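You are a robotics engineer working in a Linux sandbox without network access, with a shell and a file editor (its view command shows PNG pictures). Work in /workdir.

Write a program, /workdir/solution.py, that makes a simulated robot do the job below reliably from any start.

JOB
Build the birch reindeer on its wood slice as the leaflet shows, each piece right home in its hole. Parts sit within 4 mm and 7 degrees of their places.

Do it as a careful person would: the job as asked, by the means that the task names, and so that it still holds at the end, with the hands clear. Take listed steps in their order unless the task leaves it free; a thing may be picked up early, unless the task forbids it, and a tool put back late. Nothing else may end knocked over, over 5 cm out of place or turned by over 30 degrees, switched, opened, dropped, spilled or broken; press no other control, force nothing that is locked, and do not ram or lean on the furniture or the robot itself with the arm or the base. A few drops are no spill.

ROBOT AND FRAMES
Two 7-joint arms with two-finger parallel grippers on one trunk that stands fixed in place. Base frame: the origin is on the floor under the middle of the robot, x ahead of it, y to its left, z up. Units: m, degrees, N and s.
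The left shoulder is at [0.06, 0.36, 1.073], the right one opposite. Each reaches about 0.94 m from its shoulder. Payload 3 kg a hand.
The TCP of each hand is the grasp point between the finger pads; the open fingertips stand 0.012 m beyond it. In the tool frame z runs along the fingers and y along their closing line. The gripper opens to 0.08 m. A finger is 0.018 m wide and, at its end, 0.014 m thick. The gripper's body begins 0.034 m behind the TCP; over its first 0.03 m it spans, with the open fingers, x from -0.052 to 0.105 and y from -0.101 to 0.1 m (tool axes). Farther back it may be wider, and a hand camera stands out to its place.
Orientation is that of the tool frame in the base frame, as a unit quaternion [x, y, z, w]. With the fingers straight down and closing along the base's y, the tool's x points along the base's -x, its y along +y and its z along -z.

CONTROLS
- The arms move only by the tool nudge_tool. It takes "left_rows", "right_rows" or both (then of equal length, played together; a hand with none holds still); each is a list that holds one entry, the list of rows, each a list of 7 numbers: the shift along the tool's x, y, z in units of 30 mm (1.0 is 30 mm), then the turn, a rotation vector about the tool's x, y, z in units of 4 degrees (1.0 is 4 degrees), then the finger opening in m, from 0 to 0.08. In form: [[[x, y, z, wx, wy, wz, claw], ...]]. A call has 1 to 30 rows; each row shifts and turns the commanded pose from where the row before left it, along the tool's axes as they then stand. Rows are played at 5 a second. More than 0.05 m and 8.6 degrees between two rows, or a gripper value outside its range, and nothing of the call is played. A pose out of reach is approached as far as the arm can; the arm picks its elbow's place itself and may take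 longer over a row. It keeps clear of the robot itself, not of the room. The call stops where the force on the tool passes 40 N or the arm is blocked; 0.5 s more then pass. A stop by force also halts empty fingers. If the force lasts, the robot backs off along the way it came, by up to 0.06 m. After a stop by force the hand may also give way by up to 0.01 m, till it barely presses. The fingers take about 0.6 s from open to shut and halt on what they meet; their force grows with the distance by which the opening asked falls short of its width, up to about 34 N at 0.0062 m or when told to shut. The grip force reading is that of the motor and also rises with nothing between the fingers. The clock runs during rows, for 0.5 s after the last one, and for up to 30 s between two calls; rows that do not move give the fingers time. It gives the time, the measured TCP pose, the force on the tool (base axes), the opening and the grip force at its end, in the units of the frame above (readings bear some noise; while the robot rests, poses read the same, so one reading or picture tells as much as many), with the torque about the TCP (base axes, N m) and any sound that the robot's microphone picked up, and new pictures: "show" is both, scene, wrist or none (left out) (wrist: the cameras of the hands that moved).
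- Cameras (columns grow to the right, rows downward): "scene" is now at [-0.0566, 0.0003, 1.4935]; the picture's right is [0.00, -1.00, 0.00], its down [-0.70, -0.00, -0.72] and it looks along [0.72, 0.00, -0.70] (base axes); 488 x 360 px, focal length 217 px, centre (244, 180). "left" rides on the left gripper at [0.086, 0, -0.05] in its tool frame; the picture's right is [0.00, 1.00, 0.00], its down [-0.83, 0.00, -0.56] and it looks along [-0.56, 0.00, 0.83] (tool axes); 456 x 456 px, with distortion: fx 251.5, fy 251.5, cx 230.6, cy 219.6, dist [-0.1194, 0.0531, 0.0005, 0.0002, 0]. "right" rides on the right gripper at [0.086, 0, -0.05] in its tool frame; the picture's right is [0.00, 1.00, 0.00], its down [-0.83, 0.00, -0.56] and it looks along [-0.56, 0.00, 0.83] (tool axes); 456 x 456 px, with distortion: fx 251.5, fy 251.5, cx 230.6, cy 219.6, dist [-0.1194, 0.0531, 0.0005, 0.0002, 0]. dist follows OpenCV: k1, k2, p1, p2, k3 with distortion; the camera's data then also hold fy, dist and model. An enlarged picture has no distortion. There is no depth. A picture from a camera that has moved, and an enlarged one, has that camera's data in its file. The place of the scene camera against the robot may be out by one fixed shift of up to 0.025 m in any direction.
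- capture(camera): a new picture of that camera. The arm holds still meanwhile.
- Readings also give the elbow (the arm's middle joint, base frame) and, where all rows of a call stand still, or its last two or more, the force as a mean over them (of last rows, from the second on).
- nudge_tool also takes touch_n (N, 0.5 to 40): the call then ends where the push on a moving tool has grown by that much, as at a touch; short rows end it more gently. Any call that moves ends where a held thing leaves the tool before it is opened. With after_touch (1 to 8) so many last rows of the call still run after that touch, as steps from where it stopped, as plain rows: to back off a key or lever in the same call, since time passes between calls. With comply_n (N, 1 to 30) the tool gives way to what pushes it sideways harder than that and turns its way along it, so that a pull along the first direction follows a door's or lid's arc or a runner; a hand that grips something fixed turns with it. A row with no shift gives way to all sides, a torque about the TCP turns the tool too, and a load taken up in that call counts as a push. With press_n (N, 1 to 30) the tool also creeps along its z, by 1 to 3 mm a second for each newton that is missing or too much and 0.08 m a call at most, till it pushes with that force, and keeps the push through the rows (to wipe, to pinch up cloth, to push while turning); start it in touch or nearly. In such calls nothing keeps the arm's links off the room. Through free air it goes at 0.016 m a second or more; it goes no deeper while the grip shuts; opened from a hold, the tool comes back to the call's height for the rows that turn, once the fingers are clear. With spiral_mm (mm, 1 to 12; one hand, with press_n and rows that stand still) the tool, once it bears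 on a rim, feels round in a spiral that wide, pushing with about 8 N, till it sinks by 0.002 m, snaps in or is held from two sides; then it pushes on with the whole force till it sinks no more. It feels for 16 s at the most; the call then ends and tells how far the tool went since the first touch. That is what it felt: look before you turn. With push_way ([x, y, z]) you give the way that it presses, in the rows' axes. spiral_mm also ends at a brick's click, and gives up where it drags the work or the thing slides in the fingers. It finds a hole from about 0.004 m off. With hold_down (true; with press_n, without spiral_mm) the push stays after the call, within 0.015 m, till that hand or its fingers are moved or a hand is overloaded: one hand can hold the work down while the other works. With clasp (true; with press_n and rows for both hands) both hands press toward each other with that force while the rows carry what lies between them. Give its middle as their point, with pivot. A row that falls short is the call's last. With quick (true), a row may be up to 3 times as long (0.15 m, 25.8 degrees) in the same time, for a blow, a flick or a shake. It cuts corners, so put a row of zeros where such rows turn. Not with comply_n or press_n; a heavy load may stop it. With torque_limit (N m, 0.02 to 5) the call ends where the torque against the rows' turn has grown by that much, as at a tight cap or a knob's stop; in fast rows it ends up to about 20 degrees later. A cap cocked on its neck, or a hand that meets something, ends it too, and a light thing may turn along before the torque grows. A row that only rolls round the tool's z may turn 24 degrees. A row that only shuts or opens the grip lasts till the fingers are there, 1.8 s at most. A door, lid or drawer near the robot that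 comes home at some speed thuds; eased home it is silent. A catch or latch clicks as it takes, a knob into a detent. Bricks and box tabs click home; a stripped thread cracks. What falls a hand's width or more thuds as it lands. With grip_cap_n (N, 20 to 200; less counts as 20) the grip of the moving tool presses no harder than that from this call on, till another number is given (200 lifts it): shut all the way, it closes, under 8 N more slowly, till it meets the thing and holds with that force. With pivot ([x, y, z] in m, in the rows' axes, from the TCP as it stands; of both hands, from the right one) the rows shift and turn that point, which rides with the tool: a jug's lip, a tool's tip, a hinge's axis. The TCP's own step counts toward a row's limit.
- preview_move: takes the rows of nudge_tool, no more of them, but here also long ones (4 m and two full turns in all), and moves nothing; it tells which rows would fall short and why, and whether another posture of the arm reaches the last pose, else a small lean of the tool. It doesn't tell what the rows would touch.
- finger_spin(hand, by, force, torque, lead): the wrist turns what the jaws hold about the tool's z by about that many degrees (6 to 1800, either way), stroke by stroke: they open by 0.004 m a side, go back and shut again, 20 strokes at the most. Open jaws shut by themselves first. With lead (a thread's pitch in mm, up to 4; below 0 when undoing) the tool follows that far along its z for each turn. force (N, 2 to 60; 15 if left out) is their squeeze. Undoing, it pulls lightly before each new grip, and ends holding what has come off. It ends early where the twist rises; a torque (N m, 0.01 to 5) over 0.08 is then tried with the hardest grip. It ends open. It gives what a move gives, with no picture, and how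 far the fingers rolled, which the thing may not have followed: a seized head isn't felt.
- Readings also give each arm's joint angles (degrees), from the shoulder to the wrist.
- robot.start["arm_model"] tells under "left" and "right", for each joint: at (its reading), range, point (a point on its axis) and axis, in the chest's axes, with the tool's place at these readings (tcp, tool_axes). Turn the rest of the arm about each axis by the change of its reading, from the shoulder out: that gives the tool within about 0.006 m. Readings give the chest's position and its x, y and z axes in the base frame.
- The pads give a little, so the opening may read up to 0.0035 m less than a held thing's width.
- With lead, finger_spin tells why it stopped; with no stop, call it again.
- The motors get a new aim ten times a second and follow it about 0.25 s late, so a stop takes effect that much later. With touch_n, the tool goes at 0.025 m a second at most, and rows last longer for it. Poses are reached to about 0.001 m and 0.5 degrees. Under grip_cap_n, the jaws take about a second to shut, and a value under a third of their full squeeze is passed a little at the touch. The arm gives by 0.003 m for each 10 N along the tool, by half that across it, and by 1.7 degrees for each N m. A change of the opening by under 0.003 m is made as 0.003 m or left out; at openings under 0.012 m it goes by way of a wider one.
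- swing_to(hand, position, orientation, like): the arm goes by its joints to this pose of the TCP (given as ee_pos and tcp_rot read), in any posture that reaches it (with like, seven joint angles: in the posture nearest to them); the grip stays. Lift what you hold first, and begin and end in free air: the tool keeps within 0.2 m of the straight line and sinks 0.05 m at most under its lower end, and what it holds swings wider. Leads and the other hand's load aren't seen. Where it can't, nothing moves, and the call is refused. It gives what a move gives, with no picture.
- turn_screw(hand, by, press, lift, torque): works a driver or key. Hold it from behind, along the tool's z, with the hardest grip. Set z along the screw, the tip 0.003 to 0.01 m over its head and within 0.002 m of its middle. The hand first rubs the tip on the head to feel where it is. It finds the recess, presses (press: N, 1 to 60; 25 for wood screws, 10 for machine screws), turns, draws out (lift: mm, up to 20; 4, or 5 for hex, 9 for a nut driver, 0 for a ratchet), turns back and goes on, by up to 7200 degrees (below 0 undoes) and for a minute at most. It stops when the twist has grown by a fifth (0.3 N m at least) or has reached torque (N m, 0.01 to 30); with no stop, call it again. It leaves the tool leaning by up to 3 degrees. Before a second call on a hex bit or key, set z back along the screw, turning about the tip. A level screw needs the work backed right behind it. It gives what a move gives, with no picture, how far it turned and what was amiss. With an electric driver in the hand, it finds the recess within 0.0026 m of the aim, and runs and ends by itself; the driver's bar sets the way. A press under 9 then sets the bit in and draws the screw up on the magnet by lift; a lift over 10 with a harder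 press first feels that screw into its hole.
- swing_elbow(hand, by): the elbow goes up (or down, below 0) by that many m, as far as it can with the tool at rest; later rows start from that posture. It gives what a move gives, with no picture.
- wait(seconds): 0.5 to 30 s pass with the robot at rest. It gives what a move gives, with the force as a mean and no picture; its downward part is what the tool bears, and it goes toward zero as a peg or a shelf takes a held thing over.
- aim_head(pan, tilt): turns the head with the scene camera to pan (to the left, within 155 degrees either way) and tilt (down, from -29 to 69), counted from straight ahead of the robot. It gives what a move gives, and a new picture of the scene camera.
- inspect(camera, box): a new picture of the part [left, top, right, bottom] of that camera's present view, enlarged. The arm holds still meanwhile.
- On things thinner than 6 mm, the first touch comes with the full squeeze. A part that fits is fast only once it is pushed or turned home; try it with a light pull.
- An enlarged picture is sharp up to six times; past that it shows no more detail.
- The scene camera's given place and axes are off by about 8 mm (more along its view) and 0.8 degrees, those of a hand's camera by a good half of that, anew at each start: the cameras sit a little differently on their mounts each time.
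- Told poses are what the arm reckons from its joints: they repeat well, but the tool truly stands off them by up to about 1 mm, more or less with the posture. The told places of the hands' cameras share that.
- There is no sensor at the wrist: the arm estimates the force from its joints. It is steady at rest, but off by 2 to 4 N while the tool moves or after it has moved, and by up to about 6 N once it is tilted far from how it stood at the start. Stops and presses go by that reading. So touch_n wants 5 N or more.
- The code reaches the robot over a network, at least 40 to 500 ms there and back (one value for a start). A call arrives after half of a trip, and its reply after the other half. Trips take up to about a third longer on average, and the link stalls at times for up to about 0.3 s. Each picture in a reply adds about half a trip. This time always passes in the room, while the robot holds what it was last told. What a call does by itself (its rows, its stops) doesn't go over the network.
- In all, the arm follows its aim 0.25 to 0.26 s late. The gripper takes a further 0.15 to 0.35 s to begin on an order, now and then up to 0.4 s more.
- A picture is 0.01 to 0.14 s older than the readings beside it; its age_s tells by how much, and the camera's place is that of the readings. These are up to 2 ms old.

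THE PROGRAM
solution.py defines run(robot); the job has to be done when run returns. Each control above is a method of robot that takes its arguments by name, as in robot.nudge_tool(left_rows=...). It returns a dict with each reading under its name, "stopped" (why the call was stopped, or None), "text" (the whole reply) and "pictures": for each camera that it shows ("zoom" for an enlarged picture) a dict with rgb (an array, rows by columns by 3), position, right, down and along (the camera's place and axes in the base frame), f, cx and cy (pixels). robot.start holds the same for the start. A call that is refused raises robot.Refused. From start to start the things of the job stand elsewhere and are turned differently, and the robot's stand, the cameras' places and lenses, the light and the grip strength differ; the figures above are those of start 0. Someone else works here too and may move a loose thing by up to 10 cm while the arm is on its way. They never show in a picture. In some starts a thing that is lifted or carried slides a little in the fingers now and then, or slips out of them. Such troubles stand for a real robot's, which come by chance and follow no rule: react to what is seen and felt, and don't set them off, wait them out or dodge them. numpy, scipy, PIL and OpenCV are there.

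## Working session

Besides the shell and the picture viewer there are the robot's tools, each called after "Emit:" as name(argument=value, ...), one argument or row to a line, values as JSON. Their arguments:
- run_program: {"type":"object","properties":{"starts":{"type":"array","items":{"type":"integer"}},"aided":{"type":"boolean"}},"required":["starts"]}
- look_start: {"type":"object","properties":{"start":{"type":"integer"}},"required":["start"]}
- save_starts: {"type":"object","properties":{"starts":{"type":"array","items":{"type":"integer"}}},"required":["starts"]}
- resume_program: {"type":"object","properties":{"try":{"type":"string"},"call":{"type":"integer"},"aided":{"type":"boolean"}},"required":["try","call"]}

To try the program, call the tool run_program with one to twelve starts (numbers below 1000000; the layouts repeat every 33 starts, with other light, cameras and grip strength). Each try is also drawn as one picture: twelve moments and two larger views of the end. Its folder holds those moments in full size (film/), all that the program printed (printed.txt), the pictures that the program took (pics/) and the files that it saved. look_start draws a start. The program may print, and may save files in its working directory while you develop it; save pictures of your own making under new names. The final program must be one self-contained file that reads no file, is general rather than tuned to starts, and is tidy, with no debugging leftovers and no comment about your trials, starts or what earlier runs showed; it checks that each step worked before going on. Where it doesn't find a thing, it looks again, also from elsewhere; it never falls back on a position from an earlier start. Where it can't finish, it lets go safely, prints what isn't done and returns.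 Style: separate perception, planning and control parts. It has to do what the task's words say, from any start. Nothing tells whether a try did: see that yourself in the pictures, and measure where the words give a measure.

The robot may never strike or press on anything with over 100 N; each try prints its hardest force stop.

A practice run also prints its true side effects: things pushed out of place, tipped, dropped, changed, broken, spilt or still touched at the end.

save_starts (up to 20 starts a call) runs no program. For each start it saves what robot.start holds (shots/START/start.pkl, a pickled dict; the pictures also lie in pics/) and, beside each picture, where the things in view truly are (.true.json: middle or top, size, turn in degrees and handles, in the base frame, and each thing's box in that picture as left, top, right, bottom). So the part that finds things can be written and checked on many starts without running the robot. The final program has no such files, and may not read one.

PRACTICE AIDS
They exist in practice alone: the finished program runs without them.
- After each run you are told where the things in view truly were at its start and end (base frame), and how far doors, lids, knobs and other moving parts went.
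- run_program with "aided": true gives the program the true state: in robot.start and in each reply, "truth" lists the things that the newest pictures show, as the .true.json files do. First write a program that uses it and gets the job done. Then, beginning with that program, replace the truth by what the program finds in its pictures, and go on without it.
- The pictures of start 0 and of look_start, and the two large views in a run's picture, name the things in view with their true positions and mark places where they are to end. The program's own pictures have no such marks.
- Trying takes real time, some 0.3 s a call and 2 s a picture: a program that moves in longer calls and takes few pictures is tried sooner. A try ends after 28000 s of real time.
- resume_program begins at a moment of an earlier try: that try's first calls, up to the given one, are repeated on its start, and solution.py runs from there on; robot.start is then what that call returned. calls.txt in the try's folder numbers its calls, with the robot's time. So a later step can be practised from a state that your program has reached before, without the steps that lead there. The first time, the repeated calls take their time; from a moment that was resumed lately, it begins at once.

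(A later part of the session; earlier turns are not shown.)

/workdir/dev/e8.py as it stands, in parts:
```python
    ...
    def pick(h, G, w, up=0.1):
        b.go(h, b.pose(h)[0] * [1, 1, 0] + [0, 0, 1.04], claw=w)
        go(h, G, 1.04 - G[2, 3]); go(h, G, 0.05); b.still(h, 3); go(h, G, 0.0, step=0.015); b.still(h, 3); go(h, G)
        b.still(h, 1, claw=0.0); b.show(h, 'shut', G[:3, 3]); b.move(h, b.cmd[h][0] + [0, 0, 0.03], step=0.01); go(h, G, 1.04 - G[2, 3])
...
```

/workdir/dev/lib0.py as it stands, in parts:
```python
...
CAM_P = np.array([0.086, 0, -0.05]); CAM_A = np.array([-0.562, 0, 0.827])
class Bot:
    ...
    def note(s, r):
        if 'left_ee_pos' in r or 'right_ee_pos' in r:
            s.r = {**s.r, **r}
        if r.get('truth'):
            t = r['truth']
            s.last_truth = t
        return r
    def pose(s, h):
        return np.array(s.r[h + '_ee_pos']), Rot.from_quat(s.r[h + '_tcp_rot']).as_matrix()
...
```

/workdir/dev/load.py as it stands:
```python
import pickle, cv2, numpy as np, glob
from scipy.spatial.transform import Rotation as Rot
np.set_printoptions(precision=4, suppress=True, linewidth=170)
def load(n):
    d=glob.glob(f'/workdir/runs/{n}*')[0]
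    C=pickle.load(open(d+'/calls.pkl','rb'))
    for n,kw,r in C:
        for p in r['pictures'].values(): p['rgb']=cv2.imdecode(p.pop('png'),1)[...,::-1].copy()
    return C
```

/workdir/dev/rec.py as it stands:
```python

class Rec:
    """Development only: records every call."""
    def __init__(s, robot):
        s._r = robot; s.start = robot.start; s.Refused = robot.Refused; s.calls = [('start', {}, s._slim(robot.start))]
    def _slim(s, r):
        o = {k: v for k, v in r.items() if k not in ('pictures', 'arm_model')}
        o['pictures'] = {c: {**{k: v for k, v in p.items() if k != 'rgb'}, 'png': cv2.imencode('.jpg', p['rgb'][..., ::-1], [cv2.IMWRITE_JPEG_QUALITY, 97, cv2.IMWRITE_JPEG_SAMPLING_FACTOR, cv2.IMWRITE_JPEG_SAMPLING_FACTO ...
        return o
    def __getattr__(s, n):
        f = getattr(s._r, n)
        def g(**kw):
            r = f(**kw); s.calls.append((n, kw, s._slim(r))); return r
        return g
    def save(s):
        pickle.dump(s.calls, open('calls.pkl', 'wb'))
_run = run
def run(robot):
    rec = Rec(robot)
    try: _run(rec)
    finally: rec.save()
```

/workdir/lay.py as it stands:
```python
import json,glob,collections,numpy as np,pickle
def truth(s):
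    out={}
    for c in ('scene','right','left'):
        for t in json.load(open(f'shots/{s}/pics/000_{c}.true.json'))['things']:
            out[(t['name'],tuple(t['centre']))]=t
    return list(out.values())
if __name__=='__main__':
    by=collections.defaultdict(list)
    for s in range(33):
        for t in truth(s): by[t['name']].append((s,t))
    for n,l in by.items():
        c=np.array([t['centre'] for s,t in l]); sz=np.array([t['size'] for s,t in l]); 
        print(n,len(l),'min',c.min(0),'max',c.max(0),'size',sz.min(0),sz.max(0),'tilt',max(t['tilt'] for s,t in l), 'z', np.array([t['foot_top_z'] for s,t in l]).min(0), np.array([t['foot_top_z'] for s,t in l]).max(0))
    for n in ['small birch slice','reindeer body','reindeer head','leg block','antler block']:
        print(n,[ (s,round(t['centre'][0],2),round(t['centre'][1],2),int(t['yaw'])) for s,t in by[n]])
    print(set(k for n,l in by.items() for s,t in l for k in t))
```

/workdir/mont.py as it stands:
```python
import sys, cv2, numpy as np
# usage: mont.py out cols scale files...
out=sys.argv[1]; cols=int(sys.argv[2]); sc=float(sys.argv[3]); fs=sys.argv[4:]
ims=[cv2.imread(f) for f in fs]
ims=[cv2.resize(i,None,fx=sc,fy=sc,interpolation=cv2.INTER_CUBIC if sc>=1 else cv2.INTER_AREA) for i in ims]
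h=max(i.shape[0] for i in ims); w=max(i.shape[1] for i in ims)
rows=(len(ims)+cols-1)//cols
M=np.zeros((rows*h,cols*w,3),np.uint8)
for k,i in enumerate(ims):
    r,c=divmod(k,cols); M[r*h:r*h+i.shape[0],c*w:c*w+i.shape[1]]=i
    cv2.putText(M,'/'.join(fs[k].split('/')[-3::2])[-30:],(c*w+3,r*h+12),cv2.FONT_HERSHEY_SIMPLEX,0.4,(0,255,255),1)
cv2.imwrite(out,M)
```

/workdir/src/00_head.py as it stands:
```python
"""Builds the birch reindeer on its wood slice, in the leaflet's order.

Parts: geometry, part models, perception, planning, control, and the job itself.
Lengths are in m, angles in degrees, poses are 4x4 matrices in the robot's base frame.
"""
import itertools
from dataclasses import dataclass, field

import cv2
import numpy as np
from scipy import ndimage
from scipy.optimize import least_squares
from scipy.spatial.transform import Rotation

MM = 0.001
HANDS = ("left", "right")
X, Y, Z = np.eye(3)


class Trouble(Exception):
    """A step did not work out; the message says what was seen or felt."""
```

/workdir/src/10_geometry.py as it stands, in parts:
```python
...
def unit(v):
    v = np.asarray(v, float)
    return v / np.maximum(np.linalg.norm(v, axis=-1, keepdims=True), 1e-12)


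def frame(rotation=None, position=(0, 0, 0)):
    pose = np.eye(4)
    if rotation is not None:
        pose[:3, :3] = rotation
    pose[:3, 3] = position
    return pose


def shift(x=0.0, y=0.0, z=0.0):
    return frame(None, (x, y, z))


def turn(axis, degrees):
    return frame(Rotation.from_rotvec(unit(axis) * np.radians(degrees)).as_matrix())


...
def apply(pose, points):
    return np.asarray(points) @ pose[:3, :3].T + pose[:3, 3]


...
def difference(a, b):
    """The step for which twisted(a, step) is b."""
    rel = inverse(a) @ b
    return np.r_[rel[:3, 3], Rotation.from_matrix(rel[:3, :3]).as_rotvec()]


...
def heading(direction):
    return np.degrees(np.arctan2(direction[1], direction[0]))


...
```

View /workdir/pics/m4.png

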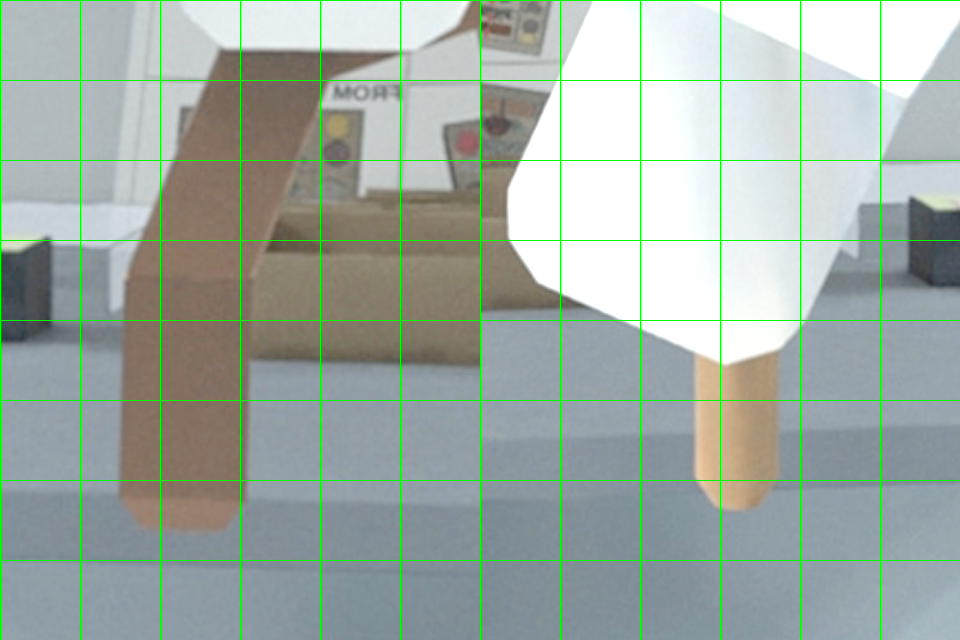

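```bash
cd /workdir && cat > dev/kin_dev.py <<'E'
class Arm:
    """Kinematics of one arm, from the robot's own description of it."""

    def __init__(self, start, hand):
        model = start["arm_model"][hand]
        chest = frame(np.array(start["chest axes"]).T, start["chest position"])
        self.zero = np.radians(model["at"])
        self.limits = np.radians(model["range"]).T
        self.points = apply(chest, model["point"])
        self.axes = unit(np.array(model["axis"]) @ chest[:3, :3].T)
        self.tool = chest @ frame(Rotation.from_matrix(np.array(model["tool_axes"]).T).as_matrix(), model["tcp"])
        self.shoulder = self.points[0]
        self.cross = np.array([np.cross(np.eye(3), a) for a in self.axes])

    def forward(self, q):
        """Tool poses, joint points and joint axes for rows of joint angles."""
        n = len(q)
        rotation, position = np.tile(np.eye(3), (n, 1, 1)), np.zeros((n, 3))
        points, axes = np.zeros((2, n, 7, 3))
        for j, k in enumerate(self.cross):
            points[:, j], axes[:, j] = rotation @ self.points[j] + position, rotation @ self.axes[j]
            angle = (q[:, j] - self.zero[j])[:, None, None]
            rotation = rotation @ (np.eye(3) + np.sin(angle) * k + (1 - np.cos(angle)) * (k @ k))
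            position = points[:, j] - rotation @ self.points[j]
        poses = np.tile(np.eye(4), (n, 1, 1))
        poses[:, :3, :3], poses[:, :3, 3] = rotation, position
        return poses @ self.tool, points, axes

    def solve(self, goals, seed=None, rounds=40):
        q = np.tile(self.zero if seed is None else seed, (len(goals), 1))
        for _ in range(rounds):
            poses, points, axes = self.forward(q)
            turn_error = Rotation.from_matrix(goals[:, :3, :3] @ poses[:, :3, :3].transpose(0, 2, 1)).as_rotvec()
            error = np.concatenate([goals[:, :3, 3] - poses[:, :3, 3], 0.2 * turn_error], 1)
            jac = np.concatenate([np.cross(axes, poses[:, None, :3, 3] - points), 0.2 * axes], 2)
            step = (jac @ np.linalg.solve(jac.transpose(0, 2, 1) @ jac + 1e-4 * np.eye(6), error[..., None]))[..., 0]
            step /= np.maximum(1, np.abs(step).max(1, keepdims=True) / 0.4)
            q = np.clip(q + step, *self.limits)
        return q, np.linalg.norm(error, axis=1)
E
cat > dev/reach.py <<'E'
import sys,pickle; sys.path.insert(0,'.')
exec(open('src/00_head.py').read()+open('src/10_geometry.py').read()+open('dev/kin_dev.py').read())
from lay import truth
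np.set_printoptions(precision=3,suppress=True,linewidth=200)
st=pickle.load(open('shots/0/start.pkl','rb'))
A={h:Arm(st,h) for h in HANDS}
DOWN=frame(np.diag([-1.,1,-1]))
def tool(yaw,pitch): return turn(Z,yaw)@turn(Y,-pitch)@DOWN
def stretch(h,T):
    # least distance shoulder-wrist; wrist on circle radius .088 about tool z, .207 behind; joint-5/6 structure
    c=T[...,:3,3]-0.207*T[...,:3,2]-A[h].shoulder
    z=(c*T[...,:3,2]).sum(-1); r=np.sqrt((c*c).sum(-1)-z*z)
    return np.hypot(z,r-0.088)
if __name__=='__main__':
  for s in range(33):
    tr=truth(s); g=lambda n:[t for t in tr if t['name']==n]
    P=lambda t,z:shift(*t['centre'][:2],z)@turn(Z,t['yaw']+180)
    S=P(g('small birch slice')[0],0)
    line=[]
    for face in (0,180):
        F=S@turn(Z,face)
        def best(pick,place,sym,maxt,off=0,tilts=None):
            b=(9,)
            for h in HANDS:
                for t in range(-maxt,maxt+1,15):
                    pk=min(stretch(h,pick@tool(y,t)) for y in (range(0,360,20) if sym else (0,)))
                    pl=min(stretch(h,place@tool(y,t)) for y in (range(0,360,20) if sym else (0,)))
                    v=max(pk,pl); k=max(v,0.70)+abs(t)*1e-5
                    if k<b[0]: b=(k,h[0],t,pk,pl)
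            return f"{b[1]}{b[2]:+3d}" + ('      ' if b[0]<0.701 else f"!{int(b[3]*1000)-700:+d}/{int(b[4]*1000)-700:+d}")
        legs=g('thin birch leg'); far=max(legs,key=lambda t:np.hypot(t['centre'][0]-.06,t['centre'][1]-.36))
        o=[best(P(far,.825),F@shift(0.04,0,.83),1,45), best(P(g('reindeer body')[0],.757),F@shift(0,0,.84),0,45),
           best(P(g('thick birch neck')[0],.795),F@shift(.044,0,.9),1,45),best(P(g('white pompom tail')[0],.77),F@shift(-.054,0,.88),1,45),
           best(P(g('red collar ring')[0],.752),F@shift(.044,0,.9),1,30),best(P(g('reindeer head')[0],.754),F@shift(.058,0,.91),0,45)]
        for a,sd in zip(g('brown antler'),(90,-90)): o.append(best(P(a,.79),F@shift(.044,0,.955)@turn(Z,sd),0,45))
        line.append(' '.join(o))
    print(s,S[:2,3],int(heading(S[:3,0])),'\n   ',line[0],'\n   ',line[1])
E
python dev/reach.py
```

```text
0 [0.75  0.066] -75 
    l +0       l +0       l +0       r-15       l +0       r-15       r+15       r-15       
    l +0       l +0       l +0       r-15       l +0       l-45!+21/-139 r-15       r+15      
1 [0.738 0.02 ] 89 
    l +0       r +0       l +0       l +0       l +0       l +0       r-15       r+15       
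    l +0       r +0       l +0       l +0       l +0       l +0       r +0       r +0      
2 [0.725 0.08 ] 89 
    l +0       l +0       l +0       l +0       l +0       l +0       r-15       r+15       
    l +0       l +0       l +0       l +0       l +0       l +0       r +0       r +0      
3 [0.724 0.123] -5 
    l +0       l +0       l +0       l +0       l +0       l +0       r+30!+16/+9 l-30       
    l +0       l +0       l +0       l +0       l +0       l +0       r-15       r+15      
4 [0.757 0.117] 89 
    l-15       l +0       l +0       l +0       l +0       l +0       r-45       r+15!+46/+44 
    l-15       l +0       l +0       l +0       l +0       l +0       r+15!+18/-8 r-15      
5 [0.775 0.067] -131 
    l +0       l +0       l +0       l-15       l +0       l +0       r+15       r-15       
    l-15       l +0       l-15       l +0       l-15       l+15       l-45!+40/-112 l-15!+59/+60
6 [ 0.733 -0.031] 91 
    l +0       r +0       l +0       r +0       l-30       l-15       r +0       r +0       
    l-15       r +0       l-15       l +0       l-30       l +0!+29/+23 r +0       r +0      
7 [0.788 0.04 ] -99 
    l-15       r-30       l-30       r-30       l-15       r-15       r+15       r-15       
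    l +0       l-15       l-30       r-15       l +0       l +0       r-45       r+15!-14/+34
8 [ 0.762 -0.025] -97 
    l-15       r +0       l-15       r-15       l-15       r +0       r +0       r +0       
    l +0       r +0       l +0       r +0       l +0       l +0       r-15       r+15      
9 [0.835 0.167] -4 
    l-30       l+15       l-30       l +0       l-30       l+30       l-45!-5/+43 l +0!+65/+59 
    l +0       l-15       l +0       l-30       l +0       l +0       l-45!-5/+11 l-30      
10 [0.724 0.093] 80 
    l +0       l +0       l +0       l +0       l +0       l +0       r-30       r+30!+13/-16 
    l +0       l +0       l +0       l +0       l +0       l +0       r +0       r +0      
11 [ 0.749 -0.045] 87 
    l +0       r +0       l +0       l-15       l +0       l +0       r +0       r +0       
    l-15       r +0       r +0       l +0       r +0       r +0       r +0       r +0      
12 [0.753 0.04 ] -8 
    l-15       r+15       l-15       r-15       l-15       l+15       r+15!-30/+20 r-30       
    l +0       l-15       l +0       r-30       l +0       l +0       r +0       r +0      
13 [0.789 0.087] 98 
    l +0       l +0       l +0       r-15       l +0       l +0       r-45       l-15!+36/+28 
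    l-15       l +0       l-15       r-45       l-15       l+15       r+15!-19/+5 r-30      
14 [0.734 0.005] -103 
    l +0       r +0       l +0       l +0       l +0       l +0       r +0       r +0       
    l +0       r +0       l +0       l +0       l +0       l +0       r-15       r+15      
15 [0.763 0.094] 166 
    l +0       l +0       l-15       l-15       l +0       l +0       r-15       l-15       
    l-15       l +0       l-15       l +0       l-15       l+15       l-30!-15/+5 r-45      
16 [0.806 0.137] -97 
    l +0       l+45!+59/-15 l-15       l +0       l-15       l +0!-15/+3 r+15!+19/+43 l-30       
    l +0       l+45!+59/+34 l +0       l-15       l +0       l +0       l-45!+1/-135 l-15!+13/+48
17 [0.769 0.052] -21 
    l-15       r+30       l-15       r +0       l-15       l+15       r+15!-29/+25 r-30       
    l +0       l-15       l +0       r-30       l +0       l +0       r-15       r+15      
18 [ 0.733 -0.065] 96 
    l +0       r +0       l +0       r +0       l +0       l +0       r +0       r +0       
    l-15       r +0       l-15       r +0       r +0       r +0       r +0       r +0      
19 [0.728 0.078] 91 
    l +0       l +0       l +0       l +0       l +0       l +0       r-15       l-15       
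    l +0       l +0       l +0       l +0       l +0       l +0       r +0       r +0      
20 [0.682 0.023] 86 
    l +0       l +0       l +0       l-15       l +0       l +0       r +0       r +0       
    l +0       l +0       l +0       l-15       l +0       l +0       r +0       r +0      
21 [0.72  0.072] 92 
    l +0       l +0       l +0       r-15       l +0       l +0       r-15       r+15       
    l +0       l +0       l +0       r-15       l +0       l +0       r +0       r +0      
22 [0.753 0.104] -73 
    l +0       l +0       l-15       r-30       l +0       l +0       r+15       r-15       
    l +0       l +0       l-15       r-15       l +0       l +0       r-30       r+30      
23 [0.678 0.07 ] 89 
    l +0       l +0       l +0       r +0       l +0       l +0       r +0       r +0       
    l +0       l +0       l +0       r +0       l +0       l +0       r +0       r +0      
24 [ 0.721 -0.044] 8 
    l-15       r +0       l-15       r +0       r +0       l+15       r +0       r +0       
    l +0       r +0       l +0       r +0       l +0       l +0       r +0       r +0      
25 [ 0.765 -0.02 ] -90 
    l-15       r +0       l-15       r-15       r +0       r +0       r +0       r +0       
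    l +0       r +0       l +0       r-15       l +0       l +0       r-15       r+15      
26 [ 0.744 -0.087] 91 
    r +0       r +0       l-15       l-30       l-15       l +0       r +0       r +0       
    r +0       r +0       r-15       l-15       l-30       r +0       r +0       r +0      
27 [0.814 0.002] 89 
    l-15       r+45!-81/+4 l-15       r-15       l-15       l-30       r-30       r+15!+13/+26 
    l-30       r-45!-171/+4 l-30       r-30       r-15       r-30       r+15!+6/-14 r-15      
28 [0.782 0.066] -91 
    l-15       r-45       l-15       r-30       l-15       l+15       r +0!+32/+32 r-15       
    l +0       r+45       l +0       r-15       l +0       l +0       r-30       r +0!+35/+79
29 [0.804 0.123] 15 
    l-15       l +0       l-15       r-30       l-15       l+15       l-45!+24/-34 l-15!+40/+66 
    l +0       l +0       l +0       l-45       l +0       l +0       r-45!-153/+24 l-45      
30 [0.716 0.037] 92 
    l +0       l +0       l +0       l +0       l +0       l +0       r-15       r+15       
    l +0       l +0       l +0       l +0       l +0       l +0       r +0       r +0      
31 [ 0.738 -0.081] 86 
    l-15       r +0       l-15       r +0       l-15       l +0       r +0       r +0       
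    l-15       r +0       l-15       l +0       l-15       r +0       r +0       r +0      
32 [ 0.737 -0.029] 92 
    l +0       r +0       l +0       r-15       l +0       l +0       r +0       r +0       
    l-15       r +0       l-15       r-15       r +0       r +0       r +0       r +0      
```

```bash
cd /workdir && cat > dev/t1.py <<'E'
import sys; sys.path.insert(0,'dev')
from meas_antler import *
for run in ('008','007'):
  C=load(run)
  for n,kw,r in C:
    if 'left_ee_pos' in r: last=r
    if n=='inspect' and kw['camera']!='scene':
        h=kw['camera']; T=frame(Rot.from_quat(last[h+'_tcp_rot']).as_matrix(),last[h+'_ee_pos']); p=r['pictures']['zoom']
        Cc=frame(Rot.from_matrix(np.c_[p['right'],p['down'],p['along']]).as_matrix(),p['position'])
        d=difference(T@M,Cc); print(run,h,(d[:3]*1000).round(2),np.degrees(d[3:]).round(3),kw['box'],round(p['f'],1),round(p['cx'],1),round(p['cy'],1))
print({k:v for k,v in p.items() if k!='rgb'})
print({k:v for k,v in C[0][2]['pictures']['left'].items() if k!='rgb'})
E
python dev/t1.py | awk 'NR<14 || NR>34'; grep -rh "preview" runs/*/calls.txt | head -3; grep -rh -i "would\|fall" runs/*/printed.txt | head -5 | cut -c1-400
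```

```text
008 left [0.24 0.44 0.04] [ 0.024 -0.04  -0.03 ] [179, 169, 281, 271] 1112.8 230.7 226.1
008 left [ 0.71  0.13 -0.51] [-0.031  0.012 -0.06 ] [189, 179, 271, 261] 1389.8 231.4 225.9
008 left [-0.5   0.4  -0.36] [0.041 0.013 0.024] [189, 179, 271, 261] 1389.8 231.4 225.9
008 left [ 0.47  0.57 -0.23] [ 0.06  -0.083 -0.034] [185, 175, 275, 265] 1264.7 230.9 225.9
008 left [ 0.76 -0.14 -0.72] [-0.083 -0.106 -0.105] [192, 182, 268, 258] 1500.7 231.7 225.7
008 left [-0.31  0.4  -0.23] [-0.018 -0.003  0.051] [192, 182, 268, 258] 1500.7 231.7 225.7
008 left [ 0.16  0.87 -0.54] [ 0.096  0.09  -0.003] [192, 182, 268, 258] 1500.7 231.7 225.7
008 left [ 0.5   0.13 -1.04] [-0.026  0.032  0.01 ] [192, 182, 268, 258] 1500.7 231.7 225.7
008 left [-0.7   0.6  -0.11] [0.003 0.179 0.036] [192, 182, 268, 258] 1500.7 231.7 225.7
008 left [ 0.68  0.54 -0.28] [ 0.046 -0.061 -0.066] [192, 182, 268, 258] 1500.7 231.7 225.7
008 right [0.8  0.38 0.86] [0.054 0.002 0.004] [150, 140, 310, 300] 700.2 229.7 226.9
008 right [ 1.04 -0.99 -0.39] [-0.016 -0.008 -0.133] [161, 151, 299, 289] 816.5 229.9 226.7
008 right [-0.58 -0.    0.92] [0.061 0.048 0.056] [161, 151, 299, 289] 816.5 229.9 226.7
007 left [ 0.45  0.75 -0.13] [-0.005 -0.03  -0.017] [130, 140, 330, 340] 550.4 229.3 180.4
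007 left [ 0.4   0.84 -0.53] [ 0.054  0.014 -0.096] [130, 140, 330, 340] 550.4 229.3 180.4
007 left [ 0.21  0.32 -0.23] [ 0.041  0.016 -0.071] [130, 140, 330, 340] 550.4 229.3 180.4
007 left [ 0.23  0.7  -0.04] [ 0.056  0.024 -0.026] [130, 140, 330, 340] 550.4 229.3 180.4
007 left [ 0.45  0.69 -0.24] [ 0.065  0.018 -0.035] [130, 140, 330, 340] 550.4 229.3 180.4
007 left [ 0.1   0.91 -0.35] [ 0.047  0.017 -0.096] [130, 140, 330, 340] 550.4 229.3 180.4
{'position': array([0.5933, 0.07  , 0.8711]), 'right': array([0.0724, 0.9974, 0.005 ]), 'down': array([ 0.8297, -0.0631,  0.5546]), 'along': array([ 0.5534, -0.036 , -0.8321]), 'f': 550.4, 'cx': 229.3, 'cy': 180.4, 'age_s': 0.048}
{'position': array([0.5019, 0.2526, 1.0506]), 'right': array([0.0018, 1.    , 0.0003]), 'down': array([ 0.8275, -0.0016,  0.5615]), 'along': array([ 0.5615, -0.0008, -0.8275]), 'f': 251.5, 'cx': 230.6, 'cy': 219.6, 'fy': 251.5, 'dist': array([-0.1194,  0.0531,  0.0005,  0.0002,  0.    ]), 'model': 'radial', 'age_s': 0.043}
```

```bash
cd /workdir && cat > dev/e9.py <<'E'
def run(robot):
    b = Bot(robot)
    def both(goals):
        rows = {}
        for h, (p, R) in goals.items():
            b.cmd[h] = b.pose(h); rows[h] = b.rows(h, np.array(p), R, 0.045, 8.0)
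        n = max(map(len, rows.values())) + 3
        for h in rows: rows[h] += [[0, 0, 0, 0, 0, 0, 0.08]] * (n - len(rows[h]))
        for k in range(0, n, 30):
            r = b.note(robot.nudge_tool(**{h + '_rows': [v[k:k + 30]] for h, v in rows.items()}))
            if r['stopped'] or 'reach' in r['text']: print(r['text'][-300:])
    def station(x, y, yaw, pitch):
        R = tool(yaw, pitch); return np.array([x, y, 1.13]) - R @ CAM_P, R
    both({h: (b.pose(h)[0] * [1, 1, 0] + [0, 0, 1.06], b.pose(h)[1]) for h in ('left', 'right')})
    L = [(0.58, 0.44, 0, -18), (0.58, 0.22, 0, -18), None, (0.80, 0.44, -150, -26), (0.80, 0.22, -180, -26), (0.80, 0.02, -180, -26)]
    Rr = [(0.58, -0.40, 0, -18), (0.58, -0.20, 0, -18), (0.58, 0.02, 0, -18), (0.80, -0.20, 180, -26), (0.80, -0.40, 150, -26), None]
    for k, (l, r) in enumerate(zip(L, Rr)):
        g = {}
        if k == 3: both({'left': station(0.65, 0.44, -90, -10), 'right': station(0.65, -0.3, 90, -10)})
        g['left'] = station(*(l or (0.58, 0.44, 0, -18)))
        if r: g['right'] = station(*r)
        both(g)
        for h, s in (('left', l), ('right', r)):
            if s: b.note(robot.inspect(camera=h, box=[58, 0, 398, 340]))
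    if robot.start['left_ee_pos'][0] > 0:
        r = robot.preview_move(right_rows=[[[0, 0, 1, 0, 0, 0, 0.08], [5, 0, 0, 0, 0, 0, 0.08], [5, 0, 0, 0, 0, 0, 0.08]]]); print({k: v for k, v in r.items() if k != 'pictures'})
        r = robot.preview_move(right_rows=[[[0, 0, 1, 0, 0, 0, 0.08]]]); print({k: v for k, v in r.items() if k != 'pictures'})
E
cat dev/lib0.py dev/e9.py dev/rec.py > solution.py
```

```text
(no output)
```

Emit:
run_program(
  starts=[33,34],
  aided=true,
)

```text
start 33: the program ran to its end; ended at 26 s after 20 calls; force stops 0; side effects: none; picture: runs/014_start33/film.png
truly, at the start (base frame, m): small birch slice middle [0.75, 0.066, 0.752], turned 105.0 degrees; thin birch leg middle [0.763, 0.393, 0.788], turned -104.0 degrees; thin birch leg middle [0.822, 0.379, 0.788], turned -104.0 degrees; thin birch leg middle [0.75, 0.34, 0.788], turned -104.0 degrees; thin birch leg middle [0.808, 0.325, 0.788], turned -104.0 degrees; reindeer body middle [0.6, -0.176, 0.761], turned 91.0 degrees; thick birch neck middle [0.576, 0.124, 0.77], turned 6.0 degrees; red collar ring middle [0.617, -0.064, 0.747], turned 64.0 degrees; reindeer head middle [0.79, -0.144, 0.757], turned -11.0 degrees; brown antler middle [0.687, -0.264, 0.781], turned -9.0 degrees; brown antler middle [0.694, -0.22, 0.781], turned -9.0 degrees; red nose middle [0.577, -0.003, 0.758], turned -84.0 degrees; white pompom tail middle [0.77, -0.218, 0.76], turned 170.0 degrees; antler block middle [0.681, -0.19, 0.75], turned -9.0 degrees; boxwood pick middle [0.618, 0.46, 0.773], turned -90.0 degrees; boxwood pick middle [0.696, 0.46, 0.773], turned -90.0 degrees
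truly, at the end (base frame, m): small birch slice middle [0.75, 0.066, 0.752], turned 105.0 degrees; thin birch leg middle [0.763, 0.393, 0.788], turned -104.0 degrees; thin birch leg middle [0.822, 0.379, 0.788], turned -104.0 degrees; thin birch leg middle [0.75, 0.34, 0.788], turned -104.0 degrees; thin birch leg middle [0.808, 0.325, 0.788], turned -104.0 degrees; reindeer body middle [0.6, -0.176, 0.761], turned 91.0 degrees; thick birch neck middle [0.576, 0.124, 0.77], turned 6.0 degrees; red collar ring middle [0.617, -0.064, 0.747], turned 64.0 degrees; reindeer head middle [0.79, -0.144, 0.757], turned -11.0 degrees; brown antler middle [0.687, -0.264, 0.781], turned -9.0 degrees; brown antler middle [0.694, -0.22, 0.781], turned -9.0 degrees; red nose middle [0.577, -0.003, 0.758], turned -84.0 degrees; white pompom tail middle [0.77, -0.218, 0.76], turned 170.0 degrees; reindeer leaflet middle [0.982, 0.046, 0.873], turned -94.0 degrees; antler block middle [0.681, -0.19, 0.75], turned -9.0 degrees; leg block middle [0.779, 0.333, 0.75], turned -104.0 degrees
33, 0.75], 'size': [0.15, 0.095, 0.02], 'yaw': -104.0, 'tilt': 0, 'foot_top_z': [0.74, 0.76]}]}
{'stopped': None, 'text': 'every row is in reach', 'every row is in reach': '', 'truth': [{'name': 'small birch slice', 'centre': [0.75, 0.066, 0.752], 'size': [0.156, 0.156, 0.024], 'yaw': 105.0, 'tilt': 0, 'foot_top_z': [0.74, 0.764]}, {'name': 'thin birch leg', 'centre': [0.763, 0.393, 0.788], 'size': [0.012, 0.012, 0.085], 'yaw': -104.0, 'tilt': 0, 'foot_top_z': [0.746, 0.831]}, {'name': 'thin birch leg', 'centre': [0.822, 0.379, 0.788], 'size': [0.012, 0.012, 0.085], 'yaw': -104.0, 'tilt': 0, 'foot_top_z': [0.746, 0.831]}, {'name': 'thin birch leg', 'centre': [0.75, 0.34, 0.788], 'size': [0.012, 0.012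, 0.085], 'yaw': -104.0, 'tilt': 0, 'foot_top_z': [0.746, 0.831]}, {'name': 'thin birch leg', 'centre': [0.808, 0.325, 0.788], 'size': [0.012, 0.012, 0.085], 'yaw': -104.0, 'tilt': 0, 'foot_top_z': [0.746, 0.831]}, {'name': 'reindeer body', 'centre': [0.6, -0.176, 0.761], 'size': [0.135, 0.051, 0.043], 'yaw': 91.0, 'tilt': 0, 'foot_top_z': [0.74, 0.783]}, {'name': 'thick birch neck', 'centre': [0.576, 0.124, 0.77], 'size': [0.016, 0.016, 0.06], 'yaw': 6.0, 'tilt': 0, 'foot_top_z': [0.74, 0.8]}, {'name': 'red collar ring', 'centre': [0.617, -0.064, 0.747], 'size': [0.03, 0.03, 0.014], 'yaw': 64.0, 'tilt': 0, 'foot_top_z': [0.74, 0.754]}, {'name': 'reindeer head', 'centre': [0.79, -0.144, 0.757], 'size': [0.072, 0.039, 0.034], 'yaw': -11.0, 'tilt': 0, 'foot_top_z': [0.74, 0.774]}, {'name': 'brown antler', 'centre': [0.687, -0.264, 0.781], 'size': [0.042, 0.004, 0.072], 'yaw': -9.0, 'tilt': 1, 'foot_top_z': [0.744, 0.817]}, {'name': 'brown antler', 'centre': [0.694, -0.22, 0.781], 'size': [0.042, 0.004, 0.072], 'yaw': -9.0, 'tilt': 1, 'foot_top_z': [0.744, 0.817]}, {'name': 'red nose', 'centre': [0.577, -0.003, 0.758], 'size': [0.02, 0.02, 0.036], 'yaw': -84.0, 'tilt': 0, 'foot_top_z': [0.74, 0.777]}, {'name': 'white pompom tail', 'centre': [0.77, -0.218, 0.76], 'size': [0.022, 0.022, 0.041], 'yaw': 170.0, 'tilt': 0, 'foot_top_z': [0.74, 0.781]}, {'name': 'reindeer leaflet', 'centre': [0.982, 0.046, 0.873], 'size': [0.42, 0.193, 0.265], 'yaw': -94.0, 'tilt': 0, 'foot_top_z': [0.74, 1.005]}, {'name': 'antler block', 'centre': [0.681, -0.19, 0.75], 'size': [0.05, 0.176, 0.02], 'yaw': -9.0, 'tilt': 0, 'foot_top_z': [0.74, 0.76]}, {'name': 'leg block', 'centre': [0.779, 0.333, 0.75], 'size': [0.15, 0.095, 0.02], 'yaw': -104.0, 'tilt': 0, 'foot_top_z': [0.74, 0.76]}]}

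start 34: the program ran to its end; ended at 25 s after 20 calls; force stops 0; side effects: none; picture: runs/014_start34/film.png
truly, at the start (base frame, m): small birch slice middle [0.738, 0.02, 0.752], turned -90.0 degrees; thin birch leg middle [0.616, 0.262, 0.788], turned -91.0 degrees; thin birch leg middle [0.676, 0.261, 0.788], turned -91.0 degrees; thin birch leg middle [0.615, 0.207, 0.788], turned -91.0 degrees; thin birch leg middle [0.675, 0.206, 0.788], turned -91.0 degrees; reindeer body middle [0.599, -0.308, 0.761], turned -106.0 degrees; thick birch neck middle [0.554, 0.264, 0.77], turned -40.0 degrees; red collar ring middle [0.764, 0.163, 0.747], turned 22.0 degrees; reindeer head middle [0.589, -0.007, 0.757], turned 40.0 degrees; brown antler middle [0.703, -0.318, 0.781], turned -7.0 degrees; brown antler middle [0.709, -0.273, 0.781], turned -7.0 degrees; red nose middle [0.834, -0.174, 0.758], turned -99.0 degrees; white pompom tail middle [0.564, -0.196, 0.76], turned -51.0 degrees; antler block middle [0.695, -0.244, 0.75], turned -7.0 degrees; leg block middle [0.645, 0.206, 0.75], turned -91.0 degrees; boxwood pick middle [0.618, 0.36, 0.773], turned -90.0 degrees
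truly, at the end (base frame, m): small birch slice middle [0.738, 0.02, 0.752], turned -90.0 degrees; thin birch leg middle [0.616, 0.262, 0.788], turned -91.0 degrees; thin birch leg middle [0.676, 0.261, 0.788], turned -91.0 degrees; thin birch leg middle [0.615, 0.207, 0.788], turned -91.0 degrees; thin birch leg middle [0.675, 0.206, 0.788], turned -91.0 degrees; reindeer body middle [0.599, -0.308, 0.761], turned -106.0 degrees; thick birch neck middle [0.554, 0.264, 0.77], turned -40.0 degrees; red collar ring middle [0.764, 0.163, 0.747], turned 22.0 degrees; reindeer head middle [0.589, -0.007, 0.757], turned 40.0 degrees; brown antler middle [0.703, -0.318, 0.781], turned -7.0 degrees; brown antler middle [0.709, -0.273, 0.781], turned -7.0 degrees; red nose middle [0.834, -0.174, 0.758], turned -99.0 degrees; white pompom tail middle [0.564, -0.196, 0.76], turned -51.0 degrees; antler block middle [0.695, -0.244, 0.75], turned -7.0 degrees; reindeer leaflet middle [0.99, -0.09, 0.873], turned -91.0 degrees; leg block middle [0.645, 0.206, 0.75], turned -91.0 degrees
 0.75], 'size': [0.15, 0.095, 0.02], 'yaw': -91.0, 'tilt': 0, 'foot_top_z': [0.74, 0.76]}]}
{'stopped': None, 'text': 'every row is in reach', 'every row is in reach': '', 'truth': [{'name': 'small birch slice', 'centre': [0.738, 0.02, 0.752], 'size': [0.156, 0.156, 0.024], 'yaw': -90.0, 'tilt': 0, 'foot_top_z': [0.74, 0.764]}, {'name': 'thin birch leg', 'centre': [0.616, 0.262, 0.788], 'size': [0.012, 0.012, 0.085], 'yaw': -91.0, 'tilt': 0, 'foot_top_z': [0.746, 0.831]}, {'name': 'thin birch leg', 'centre': [0.676, 0.261, 0.788], 'size': [0.012, 0.012, 0.085], 'yaw': -91.0, 'tilt': 0, 'foot_top_z': [0.746, 0.831]}, {'name': 'thin birch leg', 'centre': [0.615, 0.207, 0.788], 'size': [0.012, 0.012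, 0.085], 'yaw': -91.0, 'tilt': 0, 'foot_top_z': [0.746, 0.831]}, {'name': 'thin birch leg', 'centre': [0.675, 0.206, 0.788], 'size': [0.012, 0.012, 0.085], 'yaw': -91.0, 'tilt': 0, 'foot_top_z': [0.746, 0.831]}, {'name': 'reindeer body', 'centre': [0.599, -0.308, 0.761], 'size': [0.135, 0.051, 0.043], 'yaw': -106.0, 'tilt': 0, 'foot_top_z': [0.74, 0.783]}, {'name': 'thick birch neck', 'centre': [0.554, 0.264, 0.77], 'size': [0.016, 0.016, 0.06], 'yaw': -40.0, 'tilt': 0, 'foot_top_z': [0.74, 0.8]}, {'name': 'red collar ring', 'centre': [0.764, 0.163, 0.747], 'size': [0.03, 0.03, 0.014], 'yaw': 22.0, 'tilt': 0, 'foot_top_z': [0.74, 0.754]}, {'name': 'reindeer head', 'centre': [0.589, -0.007, 0.757], 'size': [0.072, 0.039, 0.034], 'yaw': 40.0, 'tilt': 0, 'foot_top_z': [0.74, 0.774]}, {'name': 'brown antler', 'centre': [0.703, -0.318, 0.781], 'size': [0.042, 0.004, 0.072], 'yaw': -7.0, 'tilt': 1, 'foot_top_z': [0.744, 0.817]}, {'name': 'brown antler', 'centre': [0.709, -0.273, 0.781], 'size': [0.042, 0.004, 0.072], 'yaw': -7.0, 'tilt': 1, 'foot_top_z': [0.744, 0.817]}, {'name': 'red nose', 'centre': [0.834, -0.174, 0.758], 'size': [0.02, 0.02, 0.036], 'yaw': -99.0, 'tilt': 0, 'foot_top_z': [0.74, 0.777]}, {'name': 'white pompom tail', 'centre': [0.564, -0.196, 0.76], 'size': [0.022, 0.022, 0.041], 'yaw': -51.0, 'tilt': 0, 'foot_top_z': [0.74, 0.781]}, {'name': 'antler block', 'centre': [0.695, -0.244, 0.75], 'size': [0.05, 0.176, 0.02], 'yaw': -7.0, 'tilt': 0, 'foot_top_z': [0.74, 0.76]}, {'name': 'reindeer leaflet', 'centre': [0.99, -0.09, 0.873], 'size': [0.42, 0.193, 0.265], 'yaw': -91.0, 'tilt': 0, 'foot_top_z': [0.74, 1.005]}, {'name': 'leg block', 'centre': [0.645, 0.206, 0.75], 'size': [0.15, 0.095, 0.02], 'yaw': -91.0, 'tilt': 0, 'foot_top_z': [0.74, 0.76]}]}
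```

```bash
cd /workdir; ls runs | tail -3
```

```text
013_start20
014_start33
014_start34
```

```bash
cd /workdir && python mont.py pics/m1.png 5 0.7 runs/014_start33/pics/*zoom.png && cut -c1-330 runs/014_start33/printed.txt | head; cat runs/014_start33/pics/000_left.json | head -c 600; ls runs/014_start33/ runs/014_start33/pics | head -40
```

```text
{'stopped': None, 'text': 'right hand would fall short: row 3 (row 3: the arm is stretched; short by 0.109 m and 0.0 degrees; no clear posture reaches the last pose from here)', 'right hand would fall short': 'row 3 (row 3: the arm is stretched; short by 0.109 m and 0.0 degrees; no clear posture reaches the last pose from here)'
{'stopped': None, 'text': 'every row is in reach', 'every row is in reach': '', 'truth': [{'name': 'small birch slice', 'centre': [0.75, 0.066, 0.752], 'size': [0.156, 0.156, 0.024], 'yaw': 105.0, 'tilt': 0, 'foot_top_z': [0.74, 0.764]}, {'name': 'thin birch leg', 'centre': [0.763, 0.393, 0.788], 'size': [0.012, 0.012, 0.085], '
{"position": [0.42, 0.212, 1.1235], "right": [0.0008, 1.0, 0.001], "down": [0.8273, -0.0011, 0.5617], "along": [0.5617, 0.0004, -0.8273], "f": 251.5, "cx": 230.6, "cy": 219.6, "fy": 251.5, "dist": [-0.1194, 0.0531, 0.0005, 0.0002, 0], "model": "radial", "age_s": 0.037}runs/014_start33/:
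calls.pkl
calls.txt
film
film.png
pics
printed.txt
solution.py

runs/014_start33/pics:
000_left.json
000_left.png
000_right.json
000_right.png
000_scene.json
000_scene.png
003_zoom.json
003_zoom.png
004_zoom.json
004_zoom.png
007_zoom.json
007_zoom.png
008_zoom.json
008_zoom.png
010_zoom.json
010_zoom.png
014_zoom.json
014_zoom.png
015_zoom.json
015_zoom.png
018_zoom.json
018_zoom.png
019_zoom.json
019_zoom.png
021_zoom.json
021_zoom.png
```

View /workdir/pics/m1.png

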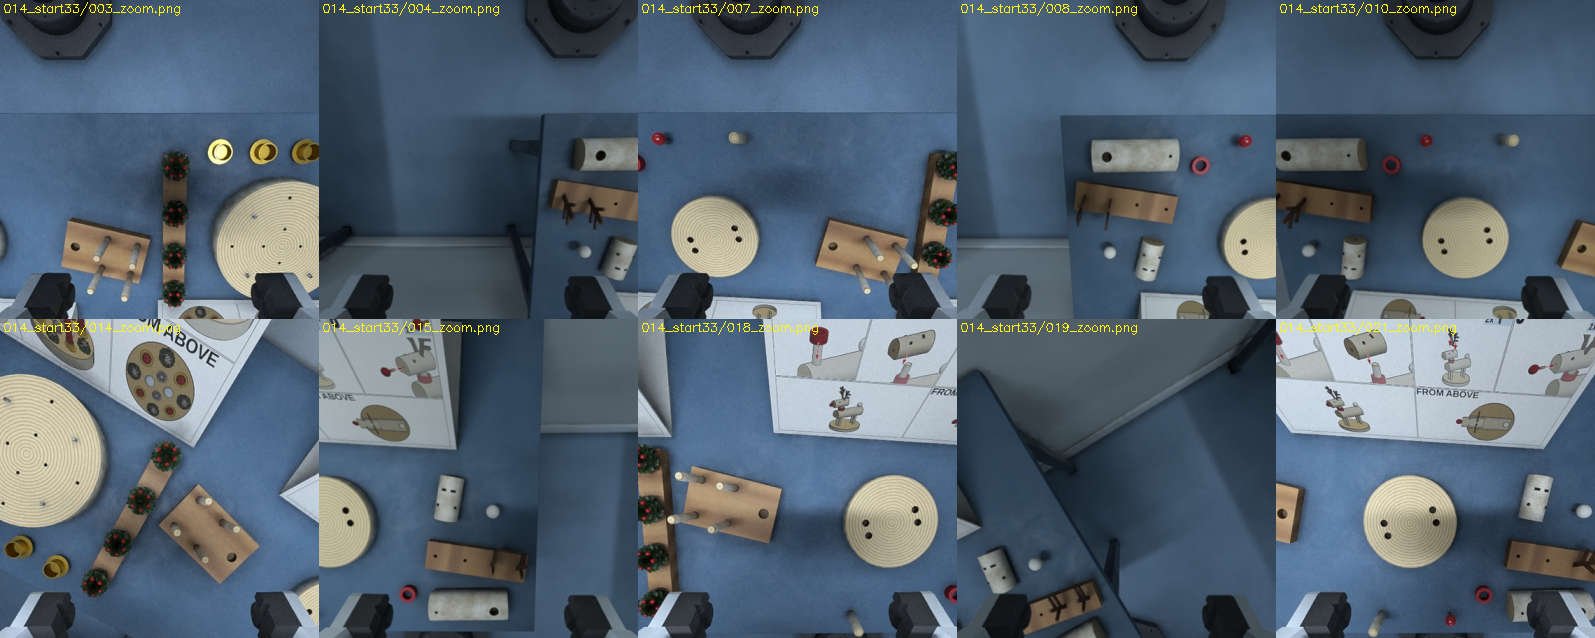

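```bash
cd /workdir && python - <<'E'
s=open('dev/e9.py').read()
s=s[:s.index("    if robot.start['left_ee_pos'][0]")]
s=s.replace("L = [(0.58, 0.44, 0, -18), (0.58, 0.22, 0, -18), None, (0.80, 0.44, -150, -26), (0.80, 0.22, -180, -26), (0.80, 0.02, -180, -26)]",
"L = [(0.62, 0.44, 0, -18), (0.62, 0.24, 0, -18), None, (0.80, 0.44, -150, -16), (0.80, 0.24, -180, -16), (0.80, 0.05, -180, -20)]")
s=s.replace("Rr = [(0.58, -0.40, 0, -18), (0.58, -0.20, 0, -18), (0.58, 0.02, 0, -18), (0.80, -0.20, 180, -26), (0.80, -0.40, 150, -26), None]",
"Rr = [(0.62, -0.33, 0, -18), (0.62, -0.14, 0, -18), (0.62, 0.05, 0, -18), (0.80, -0.14, 180, -16), (0.80, -0.33, 150, -16), None]")
s+='''    c = [t for t in b.last_truth if 0]
'''
s=s.replace("    c = [t for t in b.last_truth if 0]\n","")
open('dev/e9.py','w').write(s)
E
cat dev/lib0.py dev/e9.py dev/rec.py > solution.py
```

```text
(no output)
```

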